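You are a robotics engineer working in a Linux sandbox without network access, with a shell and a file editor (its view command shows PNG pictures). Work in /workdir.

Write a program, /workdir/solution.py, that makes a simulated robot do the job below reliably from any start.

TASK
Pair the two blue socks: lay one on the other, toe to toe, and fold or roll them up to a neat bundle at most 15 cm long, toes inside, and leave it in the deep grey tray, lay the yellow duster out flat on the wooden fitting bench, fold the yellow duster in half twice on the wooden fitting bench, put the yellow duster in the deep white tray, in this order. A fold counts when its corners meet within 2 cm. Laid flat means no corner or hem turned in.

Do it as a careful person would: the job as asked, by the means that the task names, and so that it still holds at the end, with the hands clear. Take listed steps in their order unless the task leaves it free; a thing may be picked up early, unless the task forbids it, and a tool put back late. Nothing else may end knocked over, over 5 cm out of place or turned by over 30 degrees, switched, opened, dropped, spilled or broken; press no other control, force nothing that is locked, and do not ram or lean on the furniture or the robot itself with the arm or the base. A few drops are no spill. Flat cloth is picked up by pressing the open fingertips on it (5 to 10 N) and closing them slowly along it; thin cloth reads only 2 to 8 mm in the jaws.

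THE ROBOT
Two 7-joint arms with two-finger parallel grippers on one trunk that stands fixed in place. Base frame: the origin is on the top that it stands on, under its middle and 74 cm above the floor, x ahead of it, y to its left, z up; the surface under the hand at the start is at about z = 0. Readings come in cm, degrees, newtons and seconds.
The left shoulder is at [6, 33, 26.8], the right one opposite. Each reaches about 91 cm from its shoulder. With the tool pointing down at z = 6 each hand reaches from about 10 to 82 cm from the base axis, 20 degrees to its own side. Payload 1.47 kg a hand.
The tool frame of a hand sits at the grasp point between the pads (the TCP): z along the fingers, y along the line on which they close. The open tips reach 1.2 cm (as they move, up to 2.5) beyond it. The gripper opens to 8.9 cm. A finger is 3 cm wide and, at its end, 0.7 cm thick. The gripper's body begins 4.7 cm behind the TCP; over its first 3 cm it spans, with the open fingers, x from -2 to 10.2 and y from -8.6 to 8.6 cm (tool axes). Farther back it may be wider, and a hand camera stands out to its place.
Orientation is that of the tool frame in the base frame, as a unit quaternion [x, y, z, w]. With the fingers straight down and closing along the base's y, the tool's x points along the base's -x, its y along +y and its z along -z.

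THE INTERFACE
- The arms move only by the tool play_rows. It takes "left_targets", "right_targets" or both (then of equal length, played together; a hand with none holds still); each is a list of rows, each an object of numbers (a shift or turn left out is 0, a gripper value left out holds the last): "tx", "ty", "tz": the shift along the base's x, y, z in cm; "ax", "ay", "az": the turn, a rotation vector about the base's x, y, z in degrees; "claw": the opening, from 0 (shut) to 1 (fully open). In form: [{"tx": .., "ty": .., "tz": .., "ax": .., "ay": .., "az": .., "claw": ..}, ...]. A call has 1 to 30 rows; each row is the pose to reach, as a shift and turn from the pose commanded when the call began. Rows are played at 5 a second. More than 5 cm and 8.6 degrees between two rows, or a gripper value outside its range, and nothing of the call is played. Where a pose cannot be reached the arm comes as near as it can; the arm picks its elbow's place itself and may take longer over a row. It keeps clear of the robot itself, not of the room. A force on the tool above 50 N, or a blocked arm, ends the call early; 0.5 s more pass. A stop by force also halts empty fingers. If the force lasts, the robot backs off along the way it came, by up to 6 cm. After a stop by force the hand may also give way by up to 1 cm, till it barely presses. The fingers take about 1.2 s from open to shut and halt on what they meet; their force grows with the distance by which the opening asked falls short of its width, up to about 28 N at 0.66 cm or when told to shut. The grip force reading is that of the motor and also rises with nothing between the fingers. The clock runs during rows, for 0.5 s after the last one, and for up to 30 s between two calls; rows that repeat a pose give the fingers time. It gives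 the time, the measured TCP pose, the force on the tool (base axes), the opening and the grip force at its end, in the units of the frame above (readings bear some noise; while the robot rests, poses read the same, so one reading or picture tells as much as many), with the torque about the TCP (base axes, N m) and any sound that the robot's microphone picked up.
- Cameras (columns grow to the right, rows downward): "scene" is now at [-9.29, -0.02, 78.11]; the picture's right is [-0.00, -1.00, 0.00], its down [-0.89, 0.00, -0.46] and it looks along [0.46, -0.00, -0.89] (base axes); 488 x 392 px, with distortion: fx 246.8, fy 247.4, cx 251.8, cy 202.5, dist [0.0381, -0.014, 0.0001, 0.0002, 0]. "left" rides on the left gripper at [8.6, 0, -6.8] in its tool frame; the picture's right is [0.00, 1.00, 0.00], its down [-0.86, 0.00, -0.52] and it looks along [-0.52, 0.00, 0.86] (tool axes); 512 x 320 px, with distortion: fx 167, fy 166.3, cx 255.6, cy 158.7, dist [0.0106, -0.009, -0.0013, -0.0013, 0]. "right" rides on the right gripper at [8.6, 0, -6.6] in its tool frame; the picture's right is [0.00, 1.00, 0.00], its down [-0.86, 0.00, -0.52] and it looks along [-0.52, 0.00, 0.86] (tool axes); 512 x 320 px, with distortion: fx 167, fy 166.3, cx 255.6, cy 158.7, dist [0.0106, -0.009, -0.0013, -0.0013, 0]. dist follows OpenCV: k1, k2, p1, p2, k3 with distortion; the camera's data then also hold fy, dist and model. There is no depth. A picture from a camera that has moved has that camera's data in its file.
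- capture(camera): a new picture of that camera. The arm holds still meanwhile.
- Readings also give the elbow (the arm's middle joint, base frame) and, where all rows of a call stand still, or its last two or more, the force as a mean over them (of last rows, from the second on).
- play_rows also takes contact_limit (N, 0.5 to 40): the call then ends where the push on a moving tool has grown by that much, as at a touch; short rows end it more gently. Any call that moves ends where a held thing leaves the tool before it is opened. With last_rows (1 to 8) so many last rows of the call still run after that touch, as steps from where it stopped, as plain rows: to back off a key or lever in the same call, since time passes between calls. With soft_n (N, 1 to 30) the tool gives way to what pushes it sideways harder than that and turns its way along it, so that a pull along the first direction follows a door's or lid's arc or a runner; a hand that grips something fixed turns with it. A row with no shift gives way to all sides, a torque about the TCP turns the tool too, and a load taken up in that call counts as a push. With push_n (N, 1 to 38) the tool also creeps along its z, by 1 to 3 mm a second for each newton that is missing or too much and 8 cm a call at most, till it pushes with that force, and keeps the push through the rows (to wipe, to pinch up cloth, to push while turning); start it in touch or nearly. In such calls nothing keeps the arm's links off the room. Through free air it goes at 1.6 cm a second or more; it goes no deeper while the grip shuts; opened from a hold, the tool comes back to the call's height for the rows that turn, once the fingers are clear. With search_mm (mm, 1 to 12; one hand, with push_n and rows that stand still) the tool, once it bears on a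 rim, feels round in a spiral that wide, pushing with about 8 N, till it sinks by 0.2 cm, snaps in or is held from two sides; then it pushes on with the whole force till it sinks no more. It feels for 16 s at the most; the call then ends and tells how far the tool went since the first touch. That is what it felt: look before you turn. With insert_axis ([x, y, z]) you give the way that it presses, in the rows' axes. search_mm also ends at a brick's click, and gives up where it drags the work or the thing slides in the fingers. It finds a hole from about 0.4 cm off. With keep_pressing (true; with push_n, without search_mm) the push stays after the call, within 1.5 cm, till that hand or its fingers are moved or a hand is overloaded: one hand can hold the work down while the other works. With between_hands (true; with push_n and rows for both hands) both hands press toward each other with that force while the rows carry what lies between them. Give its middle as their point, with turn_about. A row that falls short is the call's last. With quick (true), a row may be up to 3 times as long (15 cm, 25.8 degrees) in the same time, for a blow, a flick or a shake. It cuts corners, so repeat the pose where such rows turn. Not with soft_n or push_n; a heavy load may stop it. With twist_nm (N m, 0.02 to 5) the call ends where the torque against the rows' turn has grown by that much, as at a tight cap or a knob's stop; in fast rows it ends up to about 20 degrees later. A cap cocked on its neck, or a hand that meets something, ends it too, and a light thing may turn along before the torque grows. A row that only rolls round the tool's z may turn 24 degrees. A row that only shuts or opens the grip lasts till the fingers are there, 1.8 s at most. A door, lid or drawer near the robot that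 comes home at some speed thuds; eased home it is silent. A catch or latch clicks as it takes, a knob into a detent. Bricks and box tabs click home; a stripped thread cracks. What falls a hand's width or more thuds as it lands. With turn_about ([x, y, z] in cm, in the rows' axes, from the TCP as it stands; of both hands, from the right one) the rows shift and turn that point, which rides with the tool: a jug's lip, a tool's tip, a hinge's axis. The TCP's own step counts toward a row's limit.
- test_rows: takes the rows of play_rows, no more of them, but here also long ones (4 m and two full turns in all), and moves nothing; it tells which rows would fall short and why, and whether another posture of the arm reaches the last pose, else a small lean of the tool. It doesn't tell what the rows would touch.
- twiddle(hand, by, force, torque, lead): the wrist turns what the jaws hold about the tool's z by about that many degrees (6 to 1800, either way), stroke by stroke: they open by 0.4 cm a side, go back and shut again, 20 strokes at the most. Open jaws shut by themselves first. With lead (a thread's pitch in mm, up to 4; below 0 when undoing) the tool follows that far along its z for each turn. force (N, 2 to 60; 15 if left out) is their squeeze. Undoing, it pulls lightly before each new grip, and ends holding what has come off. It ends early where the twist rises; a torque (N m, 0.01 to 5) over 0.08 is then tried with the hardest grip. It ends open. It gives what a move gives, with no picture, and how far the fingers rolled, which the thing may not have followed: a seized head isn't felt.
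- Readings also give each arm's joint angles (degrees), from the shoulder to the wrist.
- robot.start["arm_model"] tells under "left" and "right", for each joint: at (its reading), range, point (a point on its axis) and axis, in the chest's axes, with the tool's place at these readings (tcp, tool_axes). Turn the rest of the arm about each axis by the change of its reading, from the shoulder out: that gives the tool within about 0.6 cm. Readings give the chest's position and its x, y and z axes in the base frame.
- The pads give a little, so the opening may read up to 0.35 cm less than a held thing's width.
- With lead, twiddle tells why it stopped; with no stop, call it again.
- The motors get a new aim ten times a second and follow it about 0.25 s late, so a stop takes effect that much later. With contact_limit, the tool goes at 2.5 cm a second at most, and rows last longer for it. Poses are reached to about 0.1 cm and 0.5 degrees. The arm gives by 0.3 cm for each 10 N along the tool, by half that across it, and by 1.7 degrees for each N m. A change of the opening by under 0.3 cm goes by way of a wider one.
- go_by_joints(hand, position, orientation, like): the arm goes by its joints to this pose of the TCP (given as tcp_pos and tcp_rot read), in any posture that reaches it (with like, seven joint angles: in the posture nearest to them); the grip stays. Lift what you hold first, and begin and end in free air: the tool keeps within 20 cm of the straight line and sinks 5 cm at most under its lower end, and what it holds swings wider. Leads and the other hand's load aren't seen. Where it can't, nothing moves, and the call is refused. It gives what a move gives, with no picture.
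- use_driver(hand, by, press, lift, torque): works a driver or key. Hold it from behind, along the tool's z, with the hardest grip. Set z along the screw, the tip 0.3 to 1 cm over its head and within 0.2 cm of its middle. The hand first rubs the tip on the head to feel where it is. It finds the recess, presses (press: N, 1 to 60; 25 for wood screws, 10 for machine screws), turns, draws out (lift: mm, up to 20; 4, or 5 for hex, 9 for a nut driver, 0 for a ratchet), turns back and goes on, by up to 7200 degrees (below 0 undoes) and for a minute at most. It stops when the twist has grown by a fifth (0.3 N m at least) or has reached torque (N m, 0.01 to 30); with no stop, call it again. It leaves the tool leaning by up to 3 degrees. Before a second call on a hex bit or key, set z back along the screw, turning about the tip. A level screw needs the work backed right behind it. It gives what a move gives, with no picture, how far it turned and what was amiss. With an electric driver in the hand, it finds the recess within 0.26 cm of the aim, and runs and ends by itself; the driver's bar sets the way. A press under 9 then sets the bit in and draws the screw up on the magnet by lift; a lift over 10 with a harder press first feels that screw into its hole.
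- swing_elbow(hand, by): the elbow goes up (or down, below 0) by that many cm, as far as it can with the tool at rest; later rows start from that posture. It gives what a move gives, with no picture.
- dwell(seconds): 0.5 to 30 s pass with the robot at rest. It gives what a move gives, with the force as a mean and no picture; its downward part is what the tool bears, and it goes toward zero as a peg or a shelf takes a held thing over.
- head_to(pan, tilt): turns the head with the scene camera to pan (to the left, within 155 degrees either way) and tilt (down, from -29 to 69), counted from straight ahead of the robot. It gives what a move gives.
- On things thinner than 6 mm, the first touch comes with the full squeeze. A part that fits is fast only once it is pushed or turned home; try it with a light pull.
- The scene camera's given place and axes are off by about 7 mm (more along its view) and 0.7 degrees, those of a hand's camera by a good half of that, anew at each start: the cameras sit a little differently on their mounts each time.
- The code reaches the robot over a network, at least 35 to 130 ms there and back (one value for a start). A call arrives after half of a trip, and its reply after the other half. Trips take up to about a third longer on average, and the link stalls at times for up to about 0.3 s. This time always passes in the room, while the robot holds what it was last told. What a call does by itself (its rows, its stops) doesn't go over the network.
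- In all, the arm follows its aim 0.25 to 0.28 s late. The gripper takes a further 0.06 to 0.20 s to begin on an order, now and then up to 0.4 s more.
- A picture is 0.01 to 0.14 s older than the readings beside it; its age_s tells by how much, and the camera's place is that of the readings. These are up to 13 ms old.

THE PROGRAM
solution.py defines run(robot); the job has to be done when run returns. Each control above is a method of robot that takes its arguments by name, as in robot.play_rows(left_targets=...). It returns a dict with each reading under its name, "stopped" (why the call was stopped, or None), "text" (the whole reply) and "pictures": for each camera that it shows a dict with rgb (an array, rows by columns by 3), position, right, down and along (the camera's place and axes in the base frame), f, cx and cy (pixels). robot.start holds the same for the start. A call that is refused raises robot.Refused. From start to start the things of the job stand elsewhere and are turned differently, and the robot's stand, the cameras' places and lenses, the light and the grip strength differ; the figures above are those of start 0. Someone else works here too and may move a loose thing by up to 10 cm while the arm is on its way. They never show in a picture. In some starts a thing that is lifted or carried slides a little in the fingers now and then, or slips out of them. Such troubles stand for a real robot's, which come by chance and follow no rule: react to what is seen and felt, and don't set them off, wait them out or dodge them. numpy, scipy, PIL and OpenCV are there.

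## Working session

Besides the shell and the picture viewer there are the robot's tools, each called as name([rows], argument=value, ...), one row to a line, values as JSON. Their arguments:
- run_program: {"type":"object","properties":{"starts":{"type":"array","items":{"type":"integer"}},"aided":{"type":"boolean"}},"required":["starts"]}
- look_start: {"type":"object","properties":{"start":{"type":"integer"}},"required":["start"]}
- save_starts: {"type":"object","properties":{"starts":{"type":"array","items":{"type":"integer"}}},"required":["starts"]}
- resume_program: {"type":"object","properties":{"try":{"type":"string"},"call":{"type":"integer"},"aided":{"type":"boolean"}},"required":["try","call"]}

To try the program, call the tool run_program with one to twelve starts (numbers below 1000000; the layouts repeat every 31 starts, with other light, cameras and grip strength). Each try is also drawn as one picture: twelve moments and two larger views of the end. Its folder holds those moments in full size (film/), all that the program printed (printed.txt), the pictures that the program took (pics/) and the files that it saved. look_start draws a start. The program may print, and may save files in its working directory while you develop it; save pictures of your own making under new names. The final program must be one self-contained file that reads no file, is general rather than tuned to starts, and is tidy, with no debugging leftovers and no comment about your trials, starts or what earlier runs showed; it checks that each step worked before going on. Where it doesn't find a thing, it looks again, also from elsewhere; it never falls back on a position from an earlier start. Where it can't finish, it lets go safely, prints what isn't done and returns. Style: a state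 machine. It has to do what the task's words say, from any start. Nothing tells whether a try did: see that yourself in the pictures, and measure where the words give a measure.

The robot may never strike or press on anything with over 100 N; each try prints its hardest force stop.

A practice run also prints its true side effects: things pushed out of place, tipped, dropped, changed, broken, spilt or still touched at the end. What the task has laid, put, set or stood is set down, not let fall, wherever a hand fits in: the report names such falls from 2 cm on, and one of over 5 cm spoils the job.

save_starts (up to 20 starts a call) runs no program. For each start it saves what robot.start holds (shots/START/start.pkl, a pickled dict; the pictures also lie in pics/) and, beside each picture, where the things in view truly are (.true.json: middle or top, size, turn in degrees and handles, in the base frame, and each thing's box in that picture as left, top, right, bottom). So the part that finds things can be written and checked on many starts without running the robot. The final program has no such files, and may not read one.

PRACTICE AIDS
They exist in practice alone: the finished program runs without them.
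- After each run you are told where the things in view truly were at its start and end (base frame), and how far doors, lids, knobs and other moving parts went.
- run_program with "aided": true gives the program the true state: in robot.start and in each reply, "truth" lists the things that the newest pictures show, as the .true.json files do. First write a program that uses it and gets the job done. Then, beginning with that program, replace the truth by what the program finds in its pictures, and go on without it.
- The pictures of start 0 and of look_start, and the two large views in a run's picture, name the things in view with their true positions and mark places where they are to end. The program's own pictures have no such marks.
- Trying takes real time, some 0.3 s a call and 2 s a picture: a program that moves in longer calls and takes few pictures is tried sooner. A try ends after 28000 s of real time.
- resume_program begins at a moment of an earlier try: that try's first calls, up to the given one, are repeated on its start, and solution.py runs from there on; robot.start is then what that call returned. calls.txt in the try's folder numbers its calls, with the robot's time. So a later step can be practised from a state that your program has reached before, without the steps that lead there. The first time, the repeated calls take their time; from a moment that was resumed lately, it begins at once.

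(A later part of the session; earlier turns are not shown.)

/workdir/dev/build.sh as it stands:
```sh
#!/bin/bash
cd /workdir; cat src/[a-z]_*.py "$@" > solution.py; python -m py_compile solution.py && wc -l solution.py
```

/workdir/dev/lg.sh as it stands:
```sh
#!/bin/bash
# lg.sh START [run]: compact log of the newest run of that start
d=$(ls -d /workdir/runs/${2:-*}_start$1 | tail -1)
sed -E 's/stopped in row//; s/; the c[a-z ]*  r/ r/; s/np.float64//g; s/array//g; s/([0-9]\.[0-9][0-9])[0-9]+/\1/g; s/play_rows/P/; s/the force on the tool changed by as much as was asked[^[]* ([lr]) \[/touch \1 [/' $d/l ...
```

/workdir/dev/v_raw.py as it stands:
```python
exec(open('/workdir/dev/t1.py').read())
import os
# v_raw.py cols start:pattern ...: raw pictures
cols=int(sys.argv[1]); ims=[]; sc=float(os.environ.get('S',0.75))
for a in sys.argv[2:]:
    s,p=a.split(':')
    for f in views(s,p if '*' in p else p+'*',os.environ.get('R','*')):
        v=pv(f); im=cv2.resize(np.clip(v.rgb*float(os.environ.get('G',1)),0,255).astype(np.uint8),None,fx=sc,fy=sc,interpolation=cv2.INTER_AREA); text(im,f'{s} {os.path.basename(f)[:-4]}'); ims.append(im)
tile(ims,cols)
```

View /workdir/view/a.png

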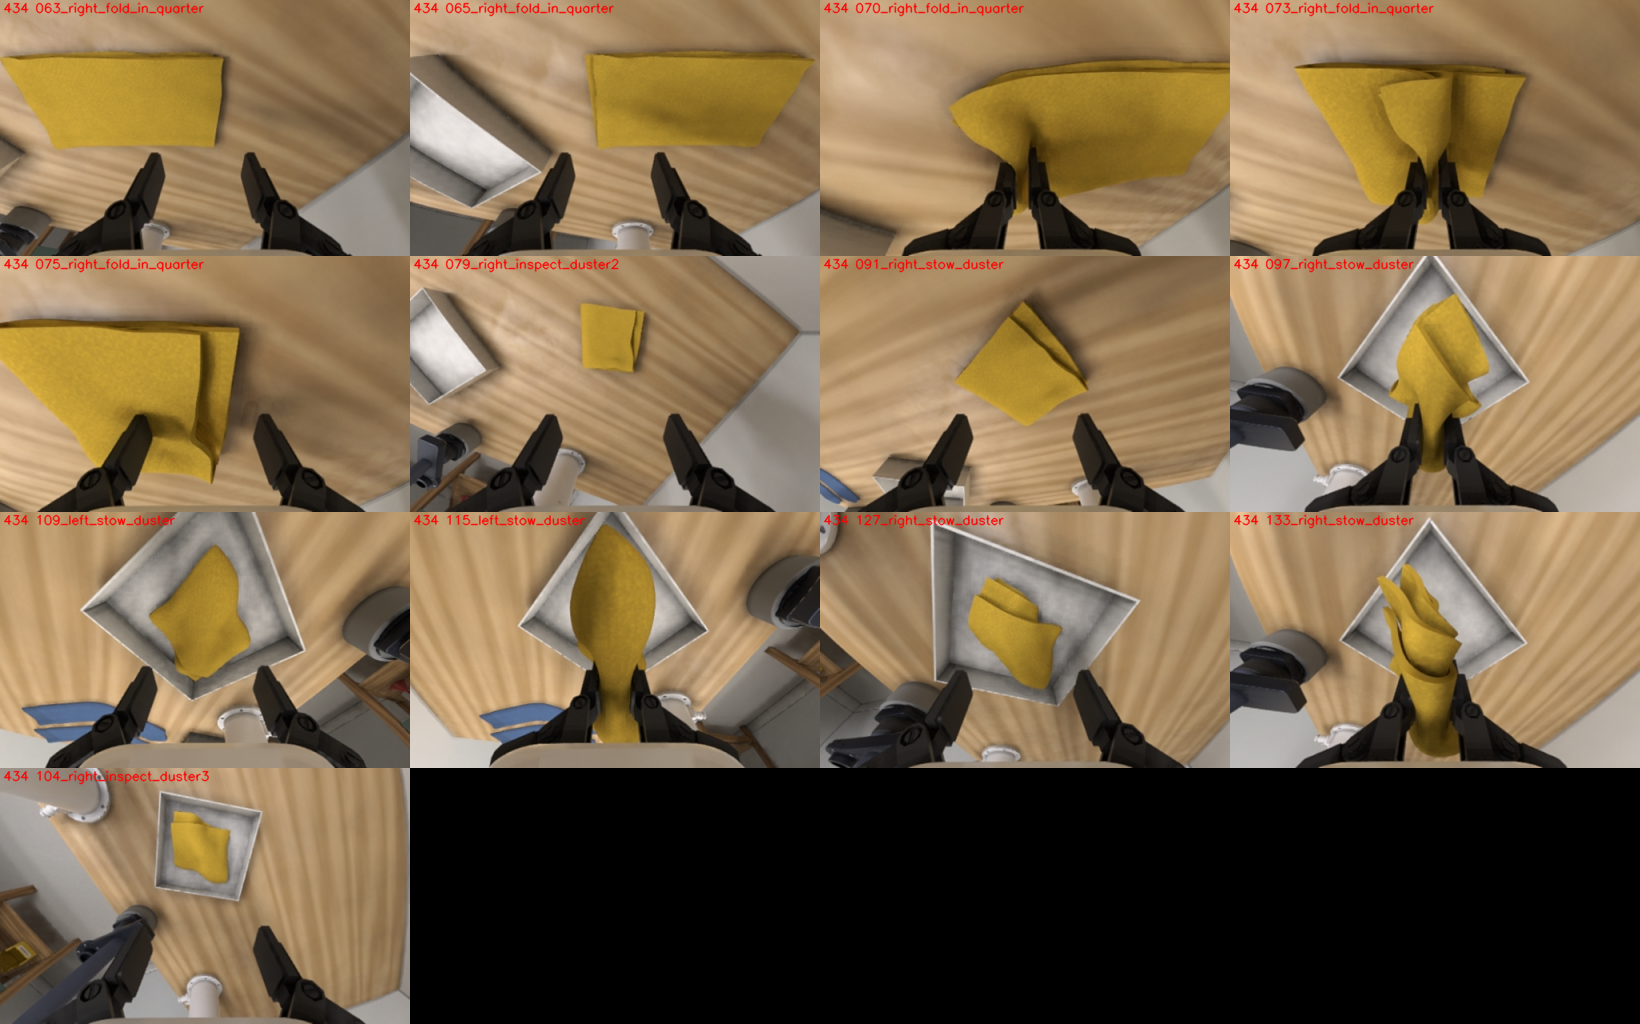

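```bash
cd /workdir; for r in 027 028 029 030 031; do echo "# $r"; ONLY=d python dev/rep.py $r 2>&1 | tr '|' '\n' | grep -E 'D2|D3|QUAR|HALV|^[0-9]' | sed -E 's/D0 .*//' | cut -c1-150; done | head -150; grep -n "QUARTERED" src_v6/*.py src_v7/*.py
```

```text
# 027
0 (L0,397.7s) !stow_socks: the grey tray is not where it was 
 D2 230:15.7x15.4 m3.3 u0.2,-0.6,-3.1 v0.9,0.9,0.7 top3.4 
 D3 272:22.7x14.6 m14.7 u4.5,14.6,11.6 v-2.8,-1.9,-1.3 top7.1
1 (L1,372.5s) 
 D2 221:15.2x15.2 m2.6 u0.6,0.0,-2.0 v-0.7,-0.3,-1.3 top5.3 
2 (L2,396.4s) !stow_socks: the grey tray is not where it was 
3 (L3,448.1s) !survey: stopped (right hand): the arm was blocked (forearm on somethin 
 D2 236:17.0x14.6 m5.0 u0.0,0.1,-4.3 v1.9,1.4,-0.6 top5.8 
 D3 211:15.8x14.3 m4.6 u2.4,3.8,-0.8 v2.0,0.4,0.9 top6.1
5 (L5,405.7s) 
7 (L7,376.9s) 
 D2 217:15.4x14.6 m1.3 u0.2,0.1,-1.0 v0.1,-0.1,-0.6 top3.6 
 D3 206:15.9x14.3 m1.6 u0.4,0.1,-1.2 v0.6,1.2,1.1 top4.3
9 (L9,471.4s) 
 D2 217:15.4x14.5 m1.6 u-0.4,0.0,-1.5 v0.7,0.2,0.5 top3.5 
 D2 154:17.3x10.7 m5.8 u0.8,-2.3,-2.2 v-0.9,4.0,4.0 top7.8 
 D2 210:17.8x15.8 m5.2 u5.0,1.6,4.7 v1.6,-1.7,0.2 top6.8 
 D2 209:19.2x15.1 m5.2 u-0.9,1.7,0.6 v5.1,1.1,4.6 top6.7 
14 (L14,525.0s) 
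 D2 271:20.5x17.8 m15.5 u-15.1,-0.7,-0.3 v3.7,0.5,-1.1 top3.9 
 D2 175:21.5x12.1 m16.6 u-0.5,-14.8,-0.2 v-1.2,-7.7,-0.6 top7.1 
 D2 197:18.9x14.4 m14.4 u3.9,3.6,-6.7 v-5.6,-2.4,-12.5 top9.0 
 D2 216:19.0x14.8 m13.0 u1.7,2.7,-7.4 v-1.6,-6.9,-10.6 top7.3 
16 (L16,475.6s) 
 D2 226:15.4x15.3 m1.8 u-0.2,1.2,-0.6 v0.4,0.1,-0.2 top3.5 
 D2 171:16.2x16.2 m12.6 u-2.2,-11.9,-8.8 v1.7,4.1,5.9 top7.8 
 D3 250:20.0x17.1 m16.4 u-12.3,-12.8,-15.7 v-0.2,-4.8,-4.8 top5.6
19 (L19,390.7s) !stow_socks: the grey tray is not where it was 
 D2 275:20.8x17.8 m15.4 u14.1,14.0,15.0 v-2.9,-2.7,-3.5 top3.6 
24 (L24,430.6s) 
 D2 218:15.5x14.8 m1.8 u0.4,0.6,-1.1 v0.1,-0.5,-1.1 top3.3 
 D3 208:15.0x14.9 m4.8 u4.8,4.2,3.5 v0.2,1.8,1.8 top4.2
30 (L30,474.5s) 
 D2 230:15.9x15.3 m3.2 u-0.0,-1.4,-3.1 v1.2,1.6,0.4 top4.4 
 D2 181:15.9x14.9 m9.5 u0.8,0.5,-1.4 v-9.4,-0.7,-2.2 top7.9 
 D2 179:16.0x14.8 m9.5 u0.6,0.5,-1.4 v-9.4,-0.7,-2.2 top7.9 
 D2 179:16.0x14.7 m9.5 u0.6,0.5,-1.4 v-9.4,-0.7,-2.2 top7.9 
# 028
0 (L0,824.5s) 
   HALV:a2,b5,l0,s5.6 QUAR:b4.5,a0 
 D2 229:15.7x15.3 m4.5 u-0.3,0.7,-3.5 v0.5,-0.3,-1.8 top4.5 
 D3 219:16.1x15.6 m4.6 u0.2,0.4,-4.2 v0.8,0.1,0.0 top4.4 
 D3 223:16.4x15.7 m4.6 u0.2,0.4,-4.2 v0.8,0.1,0.1 top4.4 
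 D3 221:16.2x15.7 m4.6 u0.2,0.4,-4.2 v0.8,0.1,0.0 top4.4 
1 (L1,696.6s) 
   HALV:a2,b5,l45,s4.5 QUAR:b6.5,a0 
 D2 221:15.2x15.1 m2.4 u0.6,0.7,-1.6 v0.3,0.1,-0.8 top3.3 
 D3 218:15.4x15.1 m2.5 u1.0,0.5,-1.5 v0.7,1.0,0.3 top3.6
2 (L2,816.7s) 
   HALV:a0,b5,l45,s4.5 QUAR:b5.5,a2 
 D2 218:15.4x14.8 m1.7 u0.0,0.6,-0.9 v0.2,0.1,-0.8 top3.3 
 D3 230:16.5x15.3 m4.5 u4.4,3.7,1.9 v0.9,1.4,1.1 top3.4 
 D3 231:16.6x15.3 m4.5 u4.4,3.7,1.9 v0.9,1.4,1.1 top3.4 
 D3 231:16.6x15.4 m4.5 u4.4,3.7,1.9 v0.9,1.4,1.1 top3.4 
 D3 231:16.6x15.3 m4.5 u4.4,3.7,1.9 v0.9,1.4,1.1 top3.4 
 D3 231:16.6x15.3 m4.5 u4.4,3.7,1.9 v0.9,1.4,1.1 top3.4 
3 (L3,739.5s) 
   HALV:a0,b6,l0,s6.3 QUAR:b6.5,a0 
 D2 230:15.6x15.3 m1.6 u-0.1,1.0,-0.6 v0.6,0.6,0.6 top3.4 
 D3 220:15.4x14.7 m2.5 u-0.0,-0.4,-1.9 v0.6,1.3,1.6 top3.7 
 D3 220:15.4x14.7 m2.5 u-0.0,-0.4,-1.9 v0.6,1.3,1.6 top3.7 
 D3 220:15.4x14.7 m2.5 u-0.0,-0.4,-1.9 v0.6,1.3,1.6 top3.7 
 D3 220:15.4x14.7 m2.5 u-0.0,-0.4,-1.9 v0.6,1.3,1.6 top3.7 
 D3 220:15.4x14.7 m2.5 u-0.0,-0.4,-1.9 v0.6,1.3,1.6 top3.7
5 (L5,736.1s) 
   HALV:a0,b4.2,l0,s5 QUAR:b5.5,a0 
8 (L8,1710.6s) 
   HALV:a0,b4.2,l0,s5 QUAR:b6.5,a2 
 D2 219:15.2x14.8 m3.3 u-0.5,-0.4,-3.2 v1.1,1.0,-0.6 top4.3 
 D3 207:15.7x15.2 m2.4 u-0.1,0.7,-1.7 v1.3,-0.0,-0.1 top4.8 
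   HALV:a0,b5,l25,s5.2 QUAR:b5.5,a0 
 D2 234:16.7x14.7 m2.5 u0.6,0.9,-1.5 v-2.1,-0.3,-0.6 top4.3 
 D3 217:15.9x14.2 m3.1 u0.4,0.4,-2.1 v-1.7,0.1,0.1 top4.7 
 D3 217:15.9x14.1 m3.1 u0.4,0.4,-2.1 v-1.7,0.1,0.1 top4.7 
 D3 217:15.9x14.2 m3.1 u0.4,0.4,-2.1 v-1.7,0.1,0.1 top4.7 
 D3 218:15.9x14.1 m3.1 u0.4,0.4,-2.1 v-1.7,0.1,0.1 top4.7 
 D3 217:15.9x14.2 m3.1 u0.4,0.4,-2.1 v-1.7,0.1,0.1 top4.7 
 D3 217:15.9x14.2 m3.1 u0.4,0.4,-2.1 v-1.7,0.1,0.1 top4.7 
 D3 218:16.0x14.2 m3.1 u0.4,0.4,-2.1 v-1.7,0.1,0.1 top4.7 
 D3 217:15.9x14.2 m3.1 u0.4,0.4,-2.1 v-1.7,0.1,0.1 top4.7 
 D3 217:15.9x14.1 m3.1 u0.4,0.4,-2.1 v-1.7,0.1,0.1 top4.7 
 D3 217:15.9x14.1 m3.1 u0.4,0.4,-2.1 v-1.7,0.1,0.1 top4.7 
 D3 217:15.9x14.1 m3.1 u0.4,0.4,-2.1 v-1.7,0.1,0.1 top4.7 
 D3 217:15.9x14.2 m3.1 u0.4,0.4,-2.1 v-1.7,0.1,0.1 top4.7 
 D3 217:15.9x14.2 m3.1 u0.4,0.4,-2.1 v-1.7,0.1,0.1 top4.7 
 D3 217:15.9x14.1 m3.1 u0.4,0.4,-2.1 v-1.7,0.1,0.1 top4.7 
 D3 218:15.9x14.2 m3.1 u0.4,0.4,-2.1 v-1.7,0.1,0.1 top4.7 
10 (L10,803.8s) 
   HALV:a0,b5,l25,s5.2 QUAR:b6.5,a2 
 D2 227:15.4x15.4 m3.5 u-0.9,-0.3,-3.5 v1.3,0.6,0.1 top3.8 
 D3 225:17.9x14.4 m6.8 u3.9,4.3,0.0 v4.2,5.3,6.4 top4.9 
11 (L11,2128.1s) 
   HALV:a0,b5,l0,s5.6 QUAR:b5.5,a2 
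13 (L13,723.8s) 
   HALV:a0,b6,l45,s5.2 QUAR:b5.5,a0 
 D2 223:15.6x15.3 m1.7 u-0.3,0.9,-0.8 v0.3,-0.4,-0.8 top3.3 
 D3 242:18.4x18.2 m14.2 u11.0,9.7,8.2 v-9.1,-4.2,-3.5 top4.5 
 D3 241:18.3x18.2 m14.2 u11.0,9.7,8.2 v-9.1,-4.2,-3.5 top4.5 
 D3 242:18.3x18.2 m14.2 u11.0,9.7,8.2 v-9.1,-4.2,-3.5 top4.5 
 D3 242:18.3x18.2 m14.2 u11.0,9.7,8.2 v-9.1,-4.2,-3.5 top4.5 
 D3 242:18.3x18.2 m14.2 u10.9,9.7,8.2 v-9.1,-4.2,-3.5 top4.5 
 D3 242:18.3x18.2 m14.2 u10.9,9.7,8.2 v-9.1,-4.2,-3.5 top4.5 
15 (L15,977.1s) 
   HALV:a0,b6,l0,s6.3 QUAR:b5.5,a0 
 D2 238:16.3x16.1 m4.1 u-2.8,-1.1,-3.5 v2.2,-1.5,1.3 top4.2 
 D3 228:16.1x15.7 m3.9 u-2.7,-1.4,-3.6 v2.2,-0.9,1.6 top4.8 
20 (L20,705.5s) 
   HALV:a0,b5,l25,s5.2 QUAR:b4.5,a0 
 D2 222:15.6x14.6 m1.7 u0.1,-0.4,-1.6 v0.3,0.7,-0.1 top4.0 
 D3 217:16.2x15.1 m2.5 u-1.5,-0.4,0.5 v-1.4,-0.3,0.0 top3.7 
   HALV:a2,b5,l0,s5.6 QUAR:b6.5,a2 
 D2 225:16.5x14.4 m3.7 u-0.4,0.9,-2.8 v1.1,0.0,0.4 top4.9 
 D3 215:15.9x14.9 m2.8 u-0.2,0.5,-2.1 v1.1,-0.2,0.9 top4.6
24 (L24,1001.6s) 
   HALV:a0,b5,l0,s5.6 QUAR:b4.5,a0 
 D2 225:16.1x14.6 m1.7 u-0.5,1.0,-0.1 v0.4,-0.5,0.0 top3.7 
 D3 223:15.8x15.0 m4.6 u-3.4,-0.1,-1.6 v3.1,1.9,3.2 top3.6 
 D3 222:15.7x15.0 m4.6 u-3.5,-0.1,-1.6 v3.1,1.9,3.2 top3.6
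# 029
0 (L0,547.2s) 
   HALV:b7.5,p0.65,s0.65,a-2,p0.5 
   HALV:b6,p0.65,s0.08,a-2,p0.25 
   HALV:b6,p0.35,s0.35,a0,p0.25 
   HALV:b7.5,p0.35,s0.08,a0,p0.5 
1 (L1,648.2s) 
   HALV:b6,p0.65,s0.08,a-2,p0.5 
   HALV:b6,p0.65,s0.08,a0,p0.5 
   HALV:b7.5,p0.65,s0.08,a-2,p0.5 
   HALV:b6,p0.35,s0.08,a0,p0.25 
   HALV:b6.5,s6.6,p0.55,s0.2,a-1,p0.35 QUAR:b5,o1.5 
 D2 229:16.4x14.6 m1.7 u0.9,1.4,0.7 v0.5,0.9,-0.1 top4.1 
 D2 231:16.3x14.7 m1.9 u1.0,1.6,0.8 v0.5,1.0,0.4 top3.8 
 D3 211:16.1x14.1 m10.8 u0.8,1.1,-9.7 v-0.6,-0.6,-1.0 top5.8
4 (L4,532.7s) 
   HALV:b7.5,p0.65,s0.08,a0,p0.5 
   HALV:b7.5,p0.35,s0.08,a-2,p0.25 
   HALV:b7.5,p0.65,s0.65,a0,p0.25 
   HALV:b7.5,p0.35,s0.08,a0,p0.25 
7 (L7,520.2s) 
   HALV:b6,p0.65,s0.08,a0,p0.25 
   HALV:b6,p0.35,s0.08,a-2,p0.5 
   HALV:b7.5,p0.35,s0.08,a0,p0.25 
   HALV:b7.5,p0.35,s0.35,a0,p0.5 
   HALV:b7.5,p0.35,s0.35,a-2,p0.5 
   HALV:b7.5,p0.35,s0.35,a0,p0.5 
   HALV:b6,p0.35,s0.35,a0,p0.25 
   HALV:b6,p0.35,s0.35,a-2,p0.5 
8 (L8,527.2s) 
   HALV:b6,p0.35,s0.08,a-2,p0.25 
src_v6/d_plans.py:43:QUARTERED = Flap(bite=5.0, top=4.0, press=0.4, thickness=1.4, height=1.8, overhang=1.5, sink=0.2)
src_v6/e_job.py:389:        swing = self.stow("duster", QUARTERED, inward, "white", comb_path)
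```

```bash
cd /workdir; for r in 029 030 031; do echo "# $r"; ONLY=d python dev/rep.py $r 2>&1 | tr '|' '\n' | grep -E 'D2|D3|QUAR|^[0-9]' | sed -E 's/D0 .*//' | cut -c1-120 | awk '/^[0-9]/{h=$1; next} /D3/{if(p!=h"3")print h, $0; p=h"3"; next} {print h, $0; p=h}'; done | head -90; grep -n -A14 "def comb_path" src_v6/d_plans.py; sed -n 380,392p src_v6/e_job.py; grep -n -A24 "def stow(" src_v6/e_job.py
```

```text
# 029
1    HALV:b6.5,s6.6,p0.55,s0.2,a-1,p0.35 QUAR:b5,o1.5 
1  D2 229:16.4x14.6 m1.7 u0.9,1.4,0.7 v0.5,0.9,-0.1 top4.1 
1  D2 231:16.3x14.7 m1.9 u1.0,1.6,0.8 v0.5,1.0,0.4 top3.8 
1  D3 211:16.1x14.1 m10.8 u0.8,1.1,-9.7 v-0.6,-0.6,-1.0 top5.8
19    HALV:b6.5,s6.6,p0.55,s0.2,a-1,p0.35 QUAR:b5,o1.5 
19  D2 227:16.0x14.9 m1.8 u0.3,0.4,-1.0 v1.1,0.3,-0.2 top3.9 
19  D2 225:15.7x15.0 m1.3 u0.4,0.7,-0.6 v1.1,0.7,0.6 top3.8 
19  D3 207:15.3x14.5 m3.4 u-0.5,-0.8,-2.9 v1.4,1.3,1.8 top4.3
# 030
372  D2 232:15.8x15.5 m2.1 u1.6,1.9,0.9 v0.0,0.5,-1.5 top3.7
373  D2 233:16.4x14.6 m1.9 u0.2,-0.0,1.1 v-1.0,-0.4,-1.6 top4.6
376  D2 229:15.5x15.4 m1.9 u0.5,1.8,0.0 v-0.2,-0.5,0.2 top3.4
379  D2 230:16.3x14.6 m1.9 u0.4,1.2,-0.5 v-1.2,-1.5,-0.9 top4.8
380  D2 228:15.7x15.5 m2.8 u2.5,0.7,0.8 v-1.2,-0.1,-0.9 top3.4 
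380  D2 235:16.4x14.7 m2.5 u0.9,2.3,0.9 v-0.8,-0.9,0.1 top4.1
381  D2 225:15.5x15.1 m2.4 u1.1,2.4,1.0 v-0.6,-0.4,-1.4 top3.7 
383  D2 233:16.7x15.6 m3.8 u-3.3,-2.8,-3.1 v1.8,1.7,1.2 top3.5 
383  D2 230:16.4x14.6 m1.4 u0.8,1.2,0.6 v-1.1,0.1,-0.3 top4.1
386  D2 228:15.6x15.3 m2.1 u0.1,1.4,-0.7 v0.2,-1.1,-1.0 top3.7 
387  D2 226:15.4x15.4 m1.7 u0.6,1.6,0.2 v-0.4,-0.6,-0.5 top3.7 
387  D2 228:15.5x15.4 m2.3 u0.8,2.1,0.7 v-0.3,-0.9,-1.0 top3.5
391  D2 230:16.7x14.9 m3.4 u0.8,-0.4,-2.6 v-0.0,0.2,0.1 top5.3 
392  D2 226:15.7x15.3 m2.3 u0.9,2.1,0.9 v-0.2,-0.9,-1.7 top3.4 
392  D2 229:15.7x15.5 m1.8 u0.9,1.5,-0.3 v-0.3,-0.9,-1.4 top3.4
402  D2 232:15.7x15.6 m2.2 u0.3,1.9,0.8 v-0.2,-1.0,-1.0 top3.4 
# 031
404  D2 227:16.0x14.7 m5.4 u0.9,0.8,-4.5 v-1.2,-0.5,-0.3 top5.3 
404  D2 231:16.2x14.8 m5.2 u1.0,1.0,-4.1 v-1.1,-0.4,-0.2 top5.2 
404  D2 229:16.3x14.7 m4.5 u1.0,1.0,-3.4 v-1.1,-0.4,-0.2 top5.2
407  D2 228:15.5x15.4 m1.9 u0.6,1.6,0.1 v-0.5,-1.1,-0.4 top3.8 
407  D2 230:15.6x15.5 m2.1 u0.7,1.8,0.2 v-0.5,-0.9,0.3 top3.6 
407  D2 234:15.8x15.5 m2.4 u0.7,1.5,-0.5 v-0.5,-1.0,0.5 top3.7
410  D2 227:16.3x14.6 m2.1 u1.5,0.7,-0.2 v-1.5,-0.8,-0.8 top4.3 
410  D2 228:16.0x14.7 m2.0 u1.2,0.6,0.0 v-1.6,-0.7,0.0 top4.2 
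410  D2 228:16.1x14.7 m2.0 u1.3,0.7,0.0 v-1.5,-0.7,0.0 top4.1
412  D2 230:16.1x15.7 m2.2 u0.6,2.1,0.1 v0.5,-0.6,-0.9 top3.4 
412  D2 231:16.0x15.7 m2.3 u0.7,2.2,-0.1 v0.5,-0.6,-0.5 top3.2 
412  D2 231:15.9x15.7 m2.3 u0.7,2.1,-0.1 v0.5,-0.7,-0.4 top3.4
414  D2 224:15.4x15.1 m1.3 u1.1,1.3,0.3 v-0.1,0.1,-0.3 top3.8 
414  D2 227:15.6x15.1 m1.4 u1.1,1.4,0.6 v0.0,0.4,0.5 top3.6 
414  D2 229:15.7x15.2 m1.4 u1.1,1.4,0.3 v-0.1,0.4,0.4 top3.6
417  D2 232:16.5x15.4 m2.9 u1.0,2.4,0.8 v-0.3,-1.7,-2.1 top3.4 
417  D2 233:16.6x15.4 m3.2 u1.1,2.6,1.4 v-0.3,-1.8,-1.7 top3.3 
417  D2 231:16.2x15.4 m2.7 u1.1,2.2,0.7 v-0.3,-1.6,-1.5 top3.1
418  D2 232:16.0x15.8 m2.4 u0.9,2.2,0.1 v0.4,-0.9,-1.5 top3.9 
418  D2 231:15.9x15.9 m2.7 u0.9,2.6,0.2 v0.5,-0.6,-0.9 top3.5 
418  D2 231:15.8x15.7 m2.3 u0.9,2.0,-0.3 v0.4,-0.6,-0.8 top3.6
422  D2 231:16.5x15.3 m2.1 u0.9,1.6,-0.1 v0.3,-1.2,-1.5 top3.4 
422  D2 231:16.3x15.4 m2.2 u0.9,1.9,-0.3 v0.4,-1.0,-0.9 top3.2 
422  D2 231:16.2x15.5 m2.1 u0.8,1.7,-0.3 v0.4,-1.0,-0.8 top3.2
423  D2 222:15.8x14.8 m2.3 u0.6,0.6,-1.0 v0.2,-0.8,-1.3 top3.6 
423  D2 221:15.8x14.7 m1.7 u0.7,0.8,-0.7 v0.3,-0.7,-0.6 top3.2 
423  D2 222:15.8x14.8 m1.7 u0.7,0.7,-0.7 v0.2,-0.7,-0.5 top3.2
433  D2 217:16.4x14.7 m6.2 u1.2,1.0,-4.9 v0.0,0.8,-1.2 top5.9 
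433  D2 222:16.0x15.7 m7.8 u1.4,3.1,-4.6 v0.5,0.6,-1.0 top5.6 
433  D2 225:16.6x15.5 m4.7 u1.4,3.1,-1.0 v0.4,0.6,-1.8 top4.9
342:def comb_path(place, inward, hanging):
343-    """Draws what hangs from the jaws over a tray's rim and down into it, so that all its layers trail along inward from a place."""
344-    return [replace(place, xy=place.xy + inward * ahead, z=z)
345-            for ahead, z in ((hanging + 6.0, hanging + 2.0), (hanging + 1.0, hanging - 0.5), (hanging - 3.5, 6.0), (hanging - 6.0, 3.0), (0.0, place.z))]
346-
347-
348-def plan_place(room, hand, tray, flap, size, side, path):
349-    """The best way to lay something that is held by an edge square in a tray: its score, the pose
350-    at which it is let go, and the way that it lies from there. size is its length and width."""
351-    slack = np.maximum((TRAY_SIDE - size) / 2 - 2.0, 0.0)
352-    along, across, angle, tilt = (v.ravel() for v in np.meshgrid(*(np.linspace(-1, 1, 5) * most for most in slack),
353-                                                                 tray.angle + np.arange(4) * 90.0, np.arange(-20.0, 21.0, 5.0)))
354-    inward, turn = unit(angle), angle + side
355-    xy = tray.centre + inward * (along + flap.bite - (size[0] + flap.thickness) / 2)[:, None] + left_of(inward) * across[:, None]
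356-    poses = unwound(hand, Pose(xy, flap.height, turn, unit(turn) * tilt[:, None]))
        over, aside = unit(wrap(shape.box.angle, heading(self.second), 180.0)), self.folds[0] * HALVED.aside
        self.folds.append(over)
        self.fold_over("duster", HALVED, shape.end(-over) + aside, over, shape.end(over) + aside)
        self.places["duster"] = Box(shape.centre + 7.0 * over, shape.box.angle, np.full(2, SIDE / 2))
        return self.inspect_duster

    def stow_duster(self):
        """Carries the duster by its second crease, which holds all its layers together."""
        inward = unit(wrap(self.shapes[0].box.angle, heading(self.folds[EDGE]), 90.0))
        swing = self.stow("duster", QUARTERED, inward, "white", comb_path)
        self.folds = [turned(over, swing) for over in self.folds]
        return self.inspect_duster
157:    def stow(self, name, flap, inward, tray_name, way_in):
158-        """Takes a folded cloth by an edge and lays it in a tray; returns the angle by which it was turned."""
159-        size, tray = self.shapes[0].extent(inward), self.room.trays[tray_name]
160-        hanging = size[0] - flap.bite
161-        _, hand, grip, side = plan_stow(self.room, flap, self.shapes[0].end(-inward), inward, size, tray, way_in)
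162-        self.take_edge(name, flap, hand, grip, inward)
163-        upright = replace(self.arms.pose(hand), lean=np.zeros(2))
164-        self.arms.glide({hand: [upright.shifted(inward * 0.2 * up, up) for up in (2.0, max(hanging + 3.0, CLEAR))]}, 1.5)
165-        for _ in range(3):
166-            _, place, lying = plan_place(self.room, hand, tray, flap, size, side, way_in)
167-            path = way_in(place, lying, hanging)
168-            self.arms.travel({hand: replace(path[0], z=hanging + TRAY_HEIGHT + 4.0)})
169-            self.arms.check_hold([hand])
170-            if not tray_gone(self.arms.picture(hand), tray):
171-                self.places[name] = tray
172-                self.arms.glide({hand: path}, 1.2)
173-                self.arms.open_from(hand, lying, flap.jaws)
174-                self.arms.glide({hand: [self.arms.pose(hand).shifted(up=up) for up in (4.0, 10.0)]}, 2.0)
175-                return heading(lying) - heading(inward)
176-            tray = self.find_tray(tray_name)
177-        raise Setback(f"the {tray_name} tray is not where it was seen")
178-
179-    def put_down(self):
180-        """Sets whatever the hands hold down on the bench, and lets go."""
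181-        shut = [hand for hand in HANDS if self.arms.holds(hand)]
```

```bash
cd /workdir; cat runs/032*/log.txt | grep -E '^(R |MID)' | cut -c1-170; ls runs | sed 's/_start.*//' | uniq -c | tail -20 | tr '\n' ' '; dev/lg.sh 439 033 | grep -B7 -A2 SETBACK | cut -c1-200
```

```text
R start m1.3 u 1.1,1.3,0.3 v -0.1,0.1,-0.3 z 0.3,0.8,1.8,2.8 top 3.8 size 15.1,15.3 area 222
MID z1.61 F10 w2.49>2.16 z2 3.33 hang [ 8.5  8.7  9.5 11.7]
R mid(1, 0)(0, 0) j8.8 p0.6 b0.3 m4.5 u 4.1,4.5,4.1 v -0.7,-0.1,-0.5 z 0.3,0.3,0.9,2.8 top 5.9 size 11.8,16.5 area 169
MID z2.31 F11 w2.55>2.43 z2 2.63 hang [ 8.8  9.3 10.  12. ]
R mid(0, 1)(0, 0) j8.8 p0.6 b0.3 m4.8 u 4.0,4.4,3.6 v 1.3,1.7,1.7 z 0.3,0.3,0.9,2.5 top 4.1 size 13.6,15.3 area 198
MID z2.01 F10 w2.13>2.06 z2 2.12 hang [10.4 13.3 14.4 16.2]
R mid(1, -1)(0, 0) j8.8 p0.6 b0.3 m3.7 u 2.2,3.2,2.2 v 1.7,1.8,1.6 z 0.3,1.0,1.9,3.4 top 3.8 size 14.2,15.5 area 207
      2 014       2 015      12 016       1 017      12 018       1 019       4 020       3 021       8 022       6 023       1 024       1 025      12 026      12 027      12 028      12 029      12 030      12 031       1 032      12 033      T blue [[55.3, 52.6, 0.6], [58.6, 31.2, 0.2], [79.8, 24.0, 0.3], [81.8, 31.3, 0.6]] top 1.0 open 1.0
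     T yell [[55.2, -13.0, 1.1], [53.2, -17.9, 0.3], [31.3, -21.8, 0.3], [39.9, -1.4, 0.3]] top 3.7 open 0.51
[31] capture  r1 t  right
     T blue [[63.6, 60.9, 0.6], [66.9, 39.5, 0.2], [88.1, 32.3, 0.3], [90.0, 39.6, 0.6]] top 1.0 open 1.0
     T blue [[55.3, 52.6, 0.6], [58.6, 31.2, 0.2], [79.8, 24.0, 0.3], [81.8, 31.3, 0.6]] top 1.0 open 1.0
     T yell [[55.2, -13.0, 1.1], [53.2, -17.9, 0.3], [31.3, -21.8, 0.3], [39.9, -1.4, 0.3]] top 3.7 open 0.51
[32] P 4 r6 t61.7  4 (left hand): the force on the tool passed its limit at 53 N (the readings  l [37.15,-2.14,6.8] F[-0.5,0.7,-0.9] w4.66 g0.1 E[14,24,54] J[48,15,1,128,-1,38,103] M[-0.07,-0.02,0.03]
SETBACK  4 (left hand): the force on the tool passed its limit at 53 N (the readings are from after the stop); the commanded pose is now the measured one
== inspect_duster0
[33] P 2 r6 t63.1   l [37.25,-2.2,12.33] F[-0.3,-0.1,0.6] w8.87 g0.2 E[12,26,55] J[47,8,1,125,0,47,102] M[-0.03,-0.01,-0.02] r [32.93,-27.31,13.36] F[0.0,-0.2,-0.1] w3.97 g0.0 E[-7,-22,52] J[152,41,-1
--
     T yell [[26.5, -16.7, 0.9], [36.3, -6.9, 0.5], [30.4, -10.8, 0.3], [45.7, -22.2, 0.4]] top 5.3 open 0.3
[119] P 3 r3 t223.4   r [26.33,-18.42,4.61] F[-1.5,0.3,0.3] w3.99 g0.3 E[-2,-31,55] J[6,-24,38,172,29,31,-37] M[0.01,0.03,0.0]
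[120] P 7 r7 t225.0  5 (right hand): touch r [26.54,-18.29,3.65] F[-0.5,-0.4,3.3] w3.99 g0.2 E[0,-30,56] J[5,-20,39,172,28,27,-36] M[-0.02,-0.03,-0.01]
[121] P 8 r44 t233.2   r [26.65,-18.16,3.45] F[-0.5,-0.7,11.1] w0.81 g3.0 E[0,-30,56] J[5,-19,40,172,28,26,-36] M[0.05,-0.07,-0.06]
[122] P 17 r21 t237.1   r [16.73,2.7,5.53] F[0.4,-0.4,0.3] w0.29 g18.4 E[-3,-27,54] J[-6,-20,94,156,101,12,19] M[-0.08,0.01,-0.02]
[123] go_by_joints  r4 t238.1   r [16.74,2.81,5.64] F[-0.1,0.2,-0.5] w0.29 g18.9 E[1,-27,55] J[-11,-11,99,155,101,4,16] M[-0.04,-0.01,0.02]
     like [-11, -4, 100, 155, 97, -3, 17]
SETBACK a move was refused: it found no way there; nothing moved
[124] P 4 r6 t239.6   r [16.66,2.81,3.74] F[0.4,0.3,1.0] w0.29 g18.6 E[-4,-25,53] J[-17,-22,106,154,110,14,11] M[-0.08,0.03,0.01]
[125] P 7 r11 t242.3   r [16.7,2.83,3.62] F[-0.7,0.2,2.4] w4.54 g0.1 E[-4,-24,53] J[-18,-22,106,154,110,14,11] M[-0.02,-0.01,0.01]
--
[188] P 3 r2 t350.6   r [55.63,-2.4,6.48] F[-0.8,-0.6,0.6] w3.98 g0.1 E[18,-13,46] J[-111,-43,135,98,36,55,-17] M[-0.02,0.0,-0.03]
[189] P 12 r10 t353.6  12 (right hand): touch r [55.9,-2.42,2.97] F[0.3,0.3,0.8] w3.98 g0.5 E[19,-12,44] J[-113,-47,137,98,40,52,-19] M[0.01,-0.02,-0.01]
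[190] P 8 r17 t356.9   r [55.75,-2.24,3.02] F[-0.6,0.7,6.8] w0.84 g27.8 E[18,-12,44] J[-112,-47,136,98,40,52,-19] M[0.03,-0.01,0.01]
[191] P 6 r10 t358.7   r [52.52,-4.91,19.18] F[-0.2,-1.4,-0.7] w0.77 g25.0 E[12,-19,52] J[-94,-25,117,107,26,60,0] M[0.0,-0.07,0.1]
[192] go_by_joints  r6 t359.8   r [52.54,-4.96,19.21] F[-0.2,-0.2,0.2] w0.77 g25.5 E[10,-15,50] J[-86,-36,104,106,39,65,-7] M[-0.05,0.01,0.11]
     like [-87, -35, 105, 106, 38, 65, -7]
[193] P 14 r8 t361.3  3 (right hand): the arm was blocked r [50.63,-6.7,21.88] F[0.6,-0.5,0.5] w0.74 g25.4 E[9,-22,55] J[-78,-18,103,114,21,56,10] M[0.0,0.03,0.14]
SETBACK  3 (right hand): the arm was blocked; the commanded pose is now the measured one
[194] go_by_joints  r15 t364.2   r [20.93,-8.43,21.84] F[0.6,-0.3,0.2] w0.69 g23.3 E[-11,-36,51] J[20,-44,33,150,23,71,-24] M[0.01,0.01,-0.09]
     like [21, -44, 33, 149, 22, 71, -24]
```

```bash
cd /workdir; cp solution.py /tmp/sol33.py; cat > dev/e21.py <<'E'
def main(r):
    r.dwell(seconds=6)
E
dev/build.sh dev/tail.py dev/e21.py; head -3 runs/032*/log.txt | cut -c1-100; tail -2 runs/032*/log.txt | cut -c1-100; grep -o ' t[0-9][0-9.]* ' runs/032*/log.txt | sed -n '1p;$p'; ls runs/032*; head -3 runs/033_start434/calls.txt | cut -c1-200; grep -n 'capture' runs/033_start434/calls.txt | tr '\n' ';' | cut -c1-1200
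```

```text
2125 solution.py
start 414 Tue Dec 22 21:13:52 2026
== look
[1] capture  r1 t  right
R mid(1, -1)(0, 0) j8.8 p0.6 b0.3 m3.7 u 2.2,3.2,2.2 v 1.7,1.8,1.6 z 0.3,1.0,1.9,3.4 top 3.8 size 14
end Tue Dec 22 21:21:17 2026
 t254.1 
 t328.6 
calls.txt
film
film.png
log.txt
pics
printed.txt
solution.py
views
1 3.8 s go_by_joints
2 7.2 s go_by_joints
3 10.1 s go_by_joints
4:4 10.2 s capture;7:7 18.9 s capture;16:16 41.8 s capture;20:20 49.5 s capture;21:21 49.6 s capture;36:36 87.2 s capture;41:41 95.3 s capture;42:42 95.4 s capture;45:45 99.1 s capture;46:46 99.2 s capture;58:58 128.4 s capture;63:63 137.7 s capture;65:65 139.9 s capture;70:70 149.8 s capture;73:73 154.7 s capture;75:75 158.5 s capture;79:79 162.6 s capture;88:88 175.9 s capture;91:91 179.0 s capture;97:97 191.3 s capture;104:104 204.3 s capture;109:109 214.6 s capture;115:115 225.5 s capture;122:122 238.7 s capture;127:127 248.6 s capture;133:133 260.6 s capture;140:140 274.0 s capture;
```

run_program(starts=[434], aided=true)

```text
start 434: the program ran to its end; ended at 7 s after 1 calls; force stops 0; side effects: none; picture: runs/034_start434/film.png
truly, at the start (base frame, cm): blue sock middle [40.0, 58.6, 0.3], its own corners (two of the hem, then the upper outer ends) [[21.9, 63.0, 0.6], [39.4, 50.2, 0.2], [59.4, 60.1, 0.3], [55.7, 66.7, 0.6]], the middle of its top edge [37.2, 59.8, 0.2], 100% lying open; blue sock middle [40.0, 46.9, 0.3], its own corners (two of the hem, then the upper outer ends) [[21.9, 51.3, 0.6], [39.4, 38.5, 0.2], [59.4, 48.4, 0.3], [55.7, 55.0, 0.6]], the middle of its top edge [37.2, 48.1, 0.2], 100% lying open; yellow duster middle [56.2, 32.4, 1.9], its own corners [[65.4, 38.7, 1.5], [64.7, 28.0, 0.3], [45.4, 26.5, 0.5], [60.3, 42.5,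 1.5]], 30% lying open; wooden fitting bench top [34.5, -0.5, 0.0], turned -90.0 degrees; deep white tray top [25.5, 9.8, 0.4], turned -34.0 degrees; deep white tray middle [25.5, 9.8, 2.3], turned -34.0 degrees
truly, at the end (base frame, cm): blue sock middle [40.0, 58.6, 0.3], its own corners (two of the hem, then the upper outer ends) [[21.9, 63.0, 0.6], [39.4, 50.2, 0.2], [59.4, 60.1, 0.3], [55.7, 66.7, 0.6]], the middle of its top edge [37.2, 59.8, 0.2], 100% lying open; blue sock middle [40.0, 46.9, 0.3], its own corners (two of the hem, then the upper outer ends) [[21.9, 51.3, 0.6], [39.4, 38.5, 0.2], [59.4, 48.4, 0.3], [55.7, 55.0, 0.6]], the middle of its top edge [37.2, 48.1, 0.2], 100% lying open; yellow duster middle [56.2, 32.4, 1.9], its own corners [[65.4, 38.7, 1.5], [64.7, 28.0, 0.3], [45.4, 26.5, 0.5], [60.3, 42.5, 1.5]], 30% lying open; wooden fitting bench top [34.5, -0.5, 0.0], turned -90.0 degrees; deep white tray top [25.5, 9.8, 0.4], turned -34.0 degrees; deep white tray middle [25.5, 9.8, 2.3], turned -34.0 degrees
```

run_program(starts=[435], aided=true)

```text
start 435: the program ran to its end; ended at 7 s after 1 calls; force stops 0; side effects: none; picture: runs/035_start435/film.png
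truly, at the start (base frame, cm): blue sock middle [40.0, 78.6, 0.3], its own corners (two of the hem, then the upper outer ends) [[21.9, 83.0, 0.6], [39.4, 70.2, 0.2], [59.4, 80.1, 0.3], [55.7, 86.7, 0.6]], the middle of its top edge [37.2, 79.8, 0.2], 100% lying open; blue sock middle [40.0, 66.9, 0.3], its own corners (two of the hem, then the upper outer ends) [[21.9, 71.3, 0.6], [39.4, 58.5, 0.2], [59.4, 68.4, 0.3], [55.7, 75.0, 0.6]], the middle of its top edge [37.2, 68.1, 0.2], 100% lying open; yellow duster middle [56.2, 52.4, 1.9], its own corners [[65.4, 58.7, 1.5], [64.7, 48.0, 0.3], [45.4, 46.5, 0.5], [60.3, 62.5, 1.5]], 30% lying open; wooden fitting bench top [34.5, 19.5, 0.0], turned -90.0 degrees; deep white tray top [30.2, 33.6, 0.4], turned 82.0 degrees; deep white tray middle [30.2, 33.6, 2.3], turned 82.0 degrees
truly, at the end (base frame, cm): blue sock middle [40.0, 78.6, 0.3], its own corners (two of the hem, then the upper outer ends) [[21.9, 83.0, 0.6], [39.4, 70.2, 0.2], [59.4, 80.1, 0.3], [55.7, 86.7, 0.6]], the middle of its top edge [37.2, 79.8, 0.2], 100% lying open; blue sock middle [40.0, 66.9, 0.3], its own corners (two of the hem, then the upper outer ends) [[21.9, 71.3, 0.6], [39.4, 58.5, 0.2], [59.4, 68.4, 0.3], [55.7, 75.0, 0.6]], the middle of its top edge [37.2, 68.1, 0.2], 100% lying open; yellow duster middle [56.2, 52.4, 1.9], its own corners [[65.4, 58.7, 1.5], [64.7, 48.0, 0.3], [45.4, 46.5, 0.5], [60.3, 62.5, 1.5]], 30% lying open; wooden fitting bench top [34.5, 19.5, 0.0], turned -90.0 degrees; deep white tray top [30.2, 33.6, 0.4], turned 82.0 degrees; deep white tray middle [30.2, 33.6, 2.3], turned 82.0 degrees
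```

```bash
cd /workdir; for d in runs/03[45]_start*; do echo $d; cut -c1-80 $d/log.txt; done
```

```text
runs/034_start434
start 434 Tue Dec 22 22:48:36 2026
[1] dwell  r7 t6.5  
end Tue Dec 22 22:48:44 2026
runs/035_start435
start 435 Tue Dec 22 22:49:21 2026
[1] dwell  r6 t6.6  
end Tue Dec 22 22:49:26 2026
```

```bash
cd /workdir; ls runs/029_start1/views runs/029_start19/views | tail -60 | tr '\n' ' '; R=029 S=0.7 python dev/v_raw.py 5 '1:*stow_duster*' '1:*duster3*' '19:*stow_duster*' '19:*duster3*'; W=170 dev/lg.sh 1 029 | grep -A40 '== stow_duster' | grep -v 'T blue' | head -40
```

```text
026_right_spread_duster.pkl 040_left_inspect_duster0.pkl 044_left_fold_in_half.pkl 045_right_fold_in_half.pkl 057_left_inspect_duster1.pkl 061_left_fold_in_half.pkl 062_right_fold_in_half.pkl 075_right_inspect_duster1.pkl 078_right_test.pkl 083_right_test.pkl 087_right_test.pkl 090_right_test.pkl 096_right_test.pkl 100_right_test.pkl 103_right_inspect_duster0.pkl 106_right_test.pkl 112_right_test.pkl 116_right_test.pkl 119_right_test.pkl 124_right_test.pkl 128_right_test.pkl 131_right_inspect_duster0.pkl 132_right_inspect_duster0.pkl 137_left_spread_duster.pkl 138_right_spread_duster.pkl 153_right_inspect_duster0.pkl 158_left_spread_duster.pkl 159_right_spread_duster.pkl 174_right_inspect_duster0.pkl 179_left_spread_duster.pkl 180_right_spread_duster.pkl 194_left_inspect_duster0.pkl 198_left_spread_duster.pkl 199_right_spread_duster.pkl 213_left_inspect_duster0.pkl 217_left_spread_duster.pkl 218_right_spread_duster.pkl 232_left_inspect_duster0.pkl 236_left_spread_duster.pkl 237_right_spread_duster.pkl 252_right_inspect_duster0.pkl 257_left_fold_in_half.pkl 258_right_fold_in_half.pkl 270_left_inspect_duster1.pkl 275_right_fold_in_quarter.pkl 280_right_fold_in_quarter.pkl 282_right_fold_in_quarter.pkl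 284_right_fold_in_quarter.pkl 288_right_inspect_duster2.pkl 291_right_probe.pkl 305_right_probe.pkl 308_right_inspect_duster2.pkl 311_right_stow_duster.pkl 316_right_stow_duster.pkl 319_right_stow_duster.pkl 321_right_stow_duster.pkl 323_right_stow_duster.pkl 328_left_inspect_duster3.pkl 331_left_probe.pkl 339_left_probe.pkl == stow_duster
[295] P 1 r4 t601.0   l [31.63,8.47,28.28] F[-0.2,-0.6,0.6] w6.5 g0.2 E[-2,41,54] J[44,-34,3,142,-5,61,32] M[0.0,-0.01,-0.02]
[296] go_by_joints  r3 t602.6   l [41.33,0.92,12.97] F[-0.7,0.5,0.2] w6.5 g0.1 E[13,27,55] J[40,9,2,124,-1,48,71] M[-0.02,0.01,0.04]
     like [42, 8, 0, 123, 0, 48, 70]
[297] capture  r1 t  left
     T yell [[40.5, 14.7, 0.3], [40.5, 15.8, 0.7], [40.6, 16.6, 1.2], [40.5, 15.6, 2.0]] top 3.8 open 0.28
[298] P 3 r2 t604.0   l [41.26,1.24,6.26] F[0.3,0.3,0.5] w6.5 g0.1 E[16,24,53] J[40,16,2,127,-1,37,70] M[-0.01,-0.01,0.02]
[299] P 12 r10 t606.8  10 (left hand): touch l [41.02,1.12,3.43] F[0.3,0.5,2.4] w6.49 g0.6 E[17,23,53] J[40,20,2,128,-1,33,71] M[0.05,0.0,0.03]
[300] P 4 r7 t608.2   l [41.18,0.94,2.59] F[-0.2,-0.3,7.1] w6.56 g0.9 E[19,21,51] J[43,26,1,118,-5,46,75] M[0.12,0.1,0.09]
[301] P 16 r32 t612.6   l [40.45,2.61,3.32] F[1.2,-1.8,8.6] w1.15 g27.3 E[19,20,50] J[45,30,0,109,-7,62,77] M[0.04,0.04,0.03]
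HELD 1.15
[302] capture  r2 t  left
     T yell [[40.5, 14.8, 0.3], [40.6, 15.8, 0.8], [40.6, 16.6, 1.2], [40.6, 15.6, 2.0]] top 4.3 open 0.25
[303] P 12 r20 t615.9   l [38.61,6.29,17.38] F[-0.6,0.3,-0.9] w1.12 g26.7 E[8,31,57] J[38,-5,2,132,0,53,67] M[0.0,-0.01,0.0]
[304] go_by_joints  r19 t619.0   l [32.04,46.98,22.35] F[0.6,-0.3,0.9] w1.09 g25.6 E[-5,27,54] J[-27,-35,-1,149,-1,66,-36] M[0.02,-0.02,0.08]
     like [-28, -35, 0, 149, 0, 66, -36]
[305] capture  r2 t  left
     T yell [[37.9, 45.7, 8.3], [37.7, 46.3, 7.6], [38.1, 46.8, 7.7], [38.6, 48.2, 9.7]] top 23.1 open 0.09
[306] P 26 r42 t625.1   l [29.75,29.81,4.37] F[-0.3,4.6,4.4] w1.12 g26.1 E[-1,31,56] J[-5,-23,18,175,14,28,-9] M[0.26,-0.02,0.0]
[307] capture  r2 t  left
     T yell [[37.7, 40.0, 0.7], [37.2, 40.9, 1.2], [37.2, 41.2, 1.7], [35.9, 30.9, 3.5]] top 5.8 open 0.22
[308] P 7 r18 t627.7   l [29.45,28.34,4.27] F[-0.4,0.9,3.1] w3.98 g1.2 E[-1,31,56] J[-3,-23,20,175,16,28,-7] M[0.09,0.01,0.02]
[309] capture  r2 t  left
     T yell [[37.7, 39.7, 0.7], [37.2, 40.6, 1.2], [37.2, 40.9, 1.7], [35.6, 30.1, 3.4]] top 5.8 open 0.26
[310] P 5 r9 t629.6   l [29.24,28.37,14.26] F[0.0,0.3,0.6] w3.95 g0.1 E[-11,31,51] J[-3,-46,15,168,13,58,-7] M[0.01,-0.01,0.0]
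CPU 0.8
== inspect_duster3
[311] P 1 r3 t631.8   l [29.17,28.36,13.08] F[0.1,-0.5,-0.2] w8.9 g0.0 E[-10,31,52] J[-2,-44,15,169,13,55,-7] M[0.02,-0.02,-0.04]
[312] go_by_joints  r2 t633.4   l [23.27,33.48,27.6] F[0.1,-0.1,0.1] w8.9 g0.1 E[-22,32,37] J[-1,-81,0,162,0,87,0] M[0.01,0.01,-0.01]
     like [-1, -80, 0, 159, 0, 88, 0]
[313] capture  r1 t  left
```

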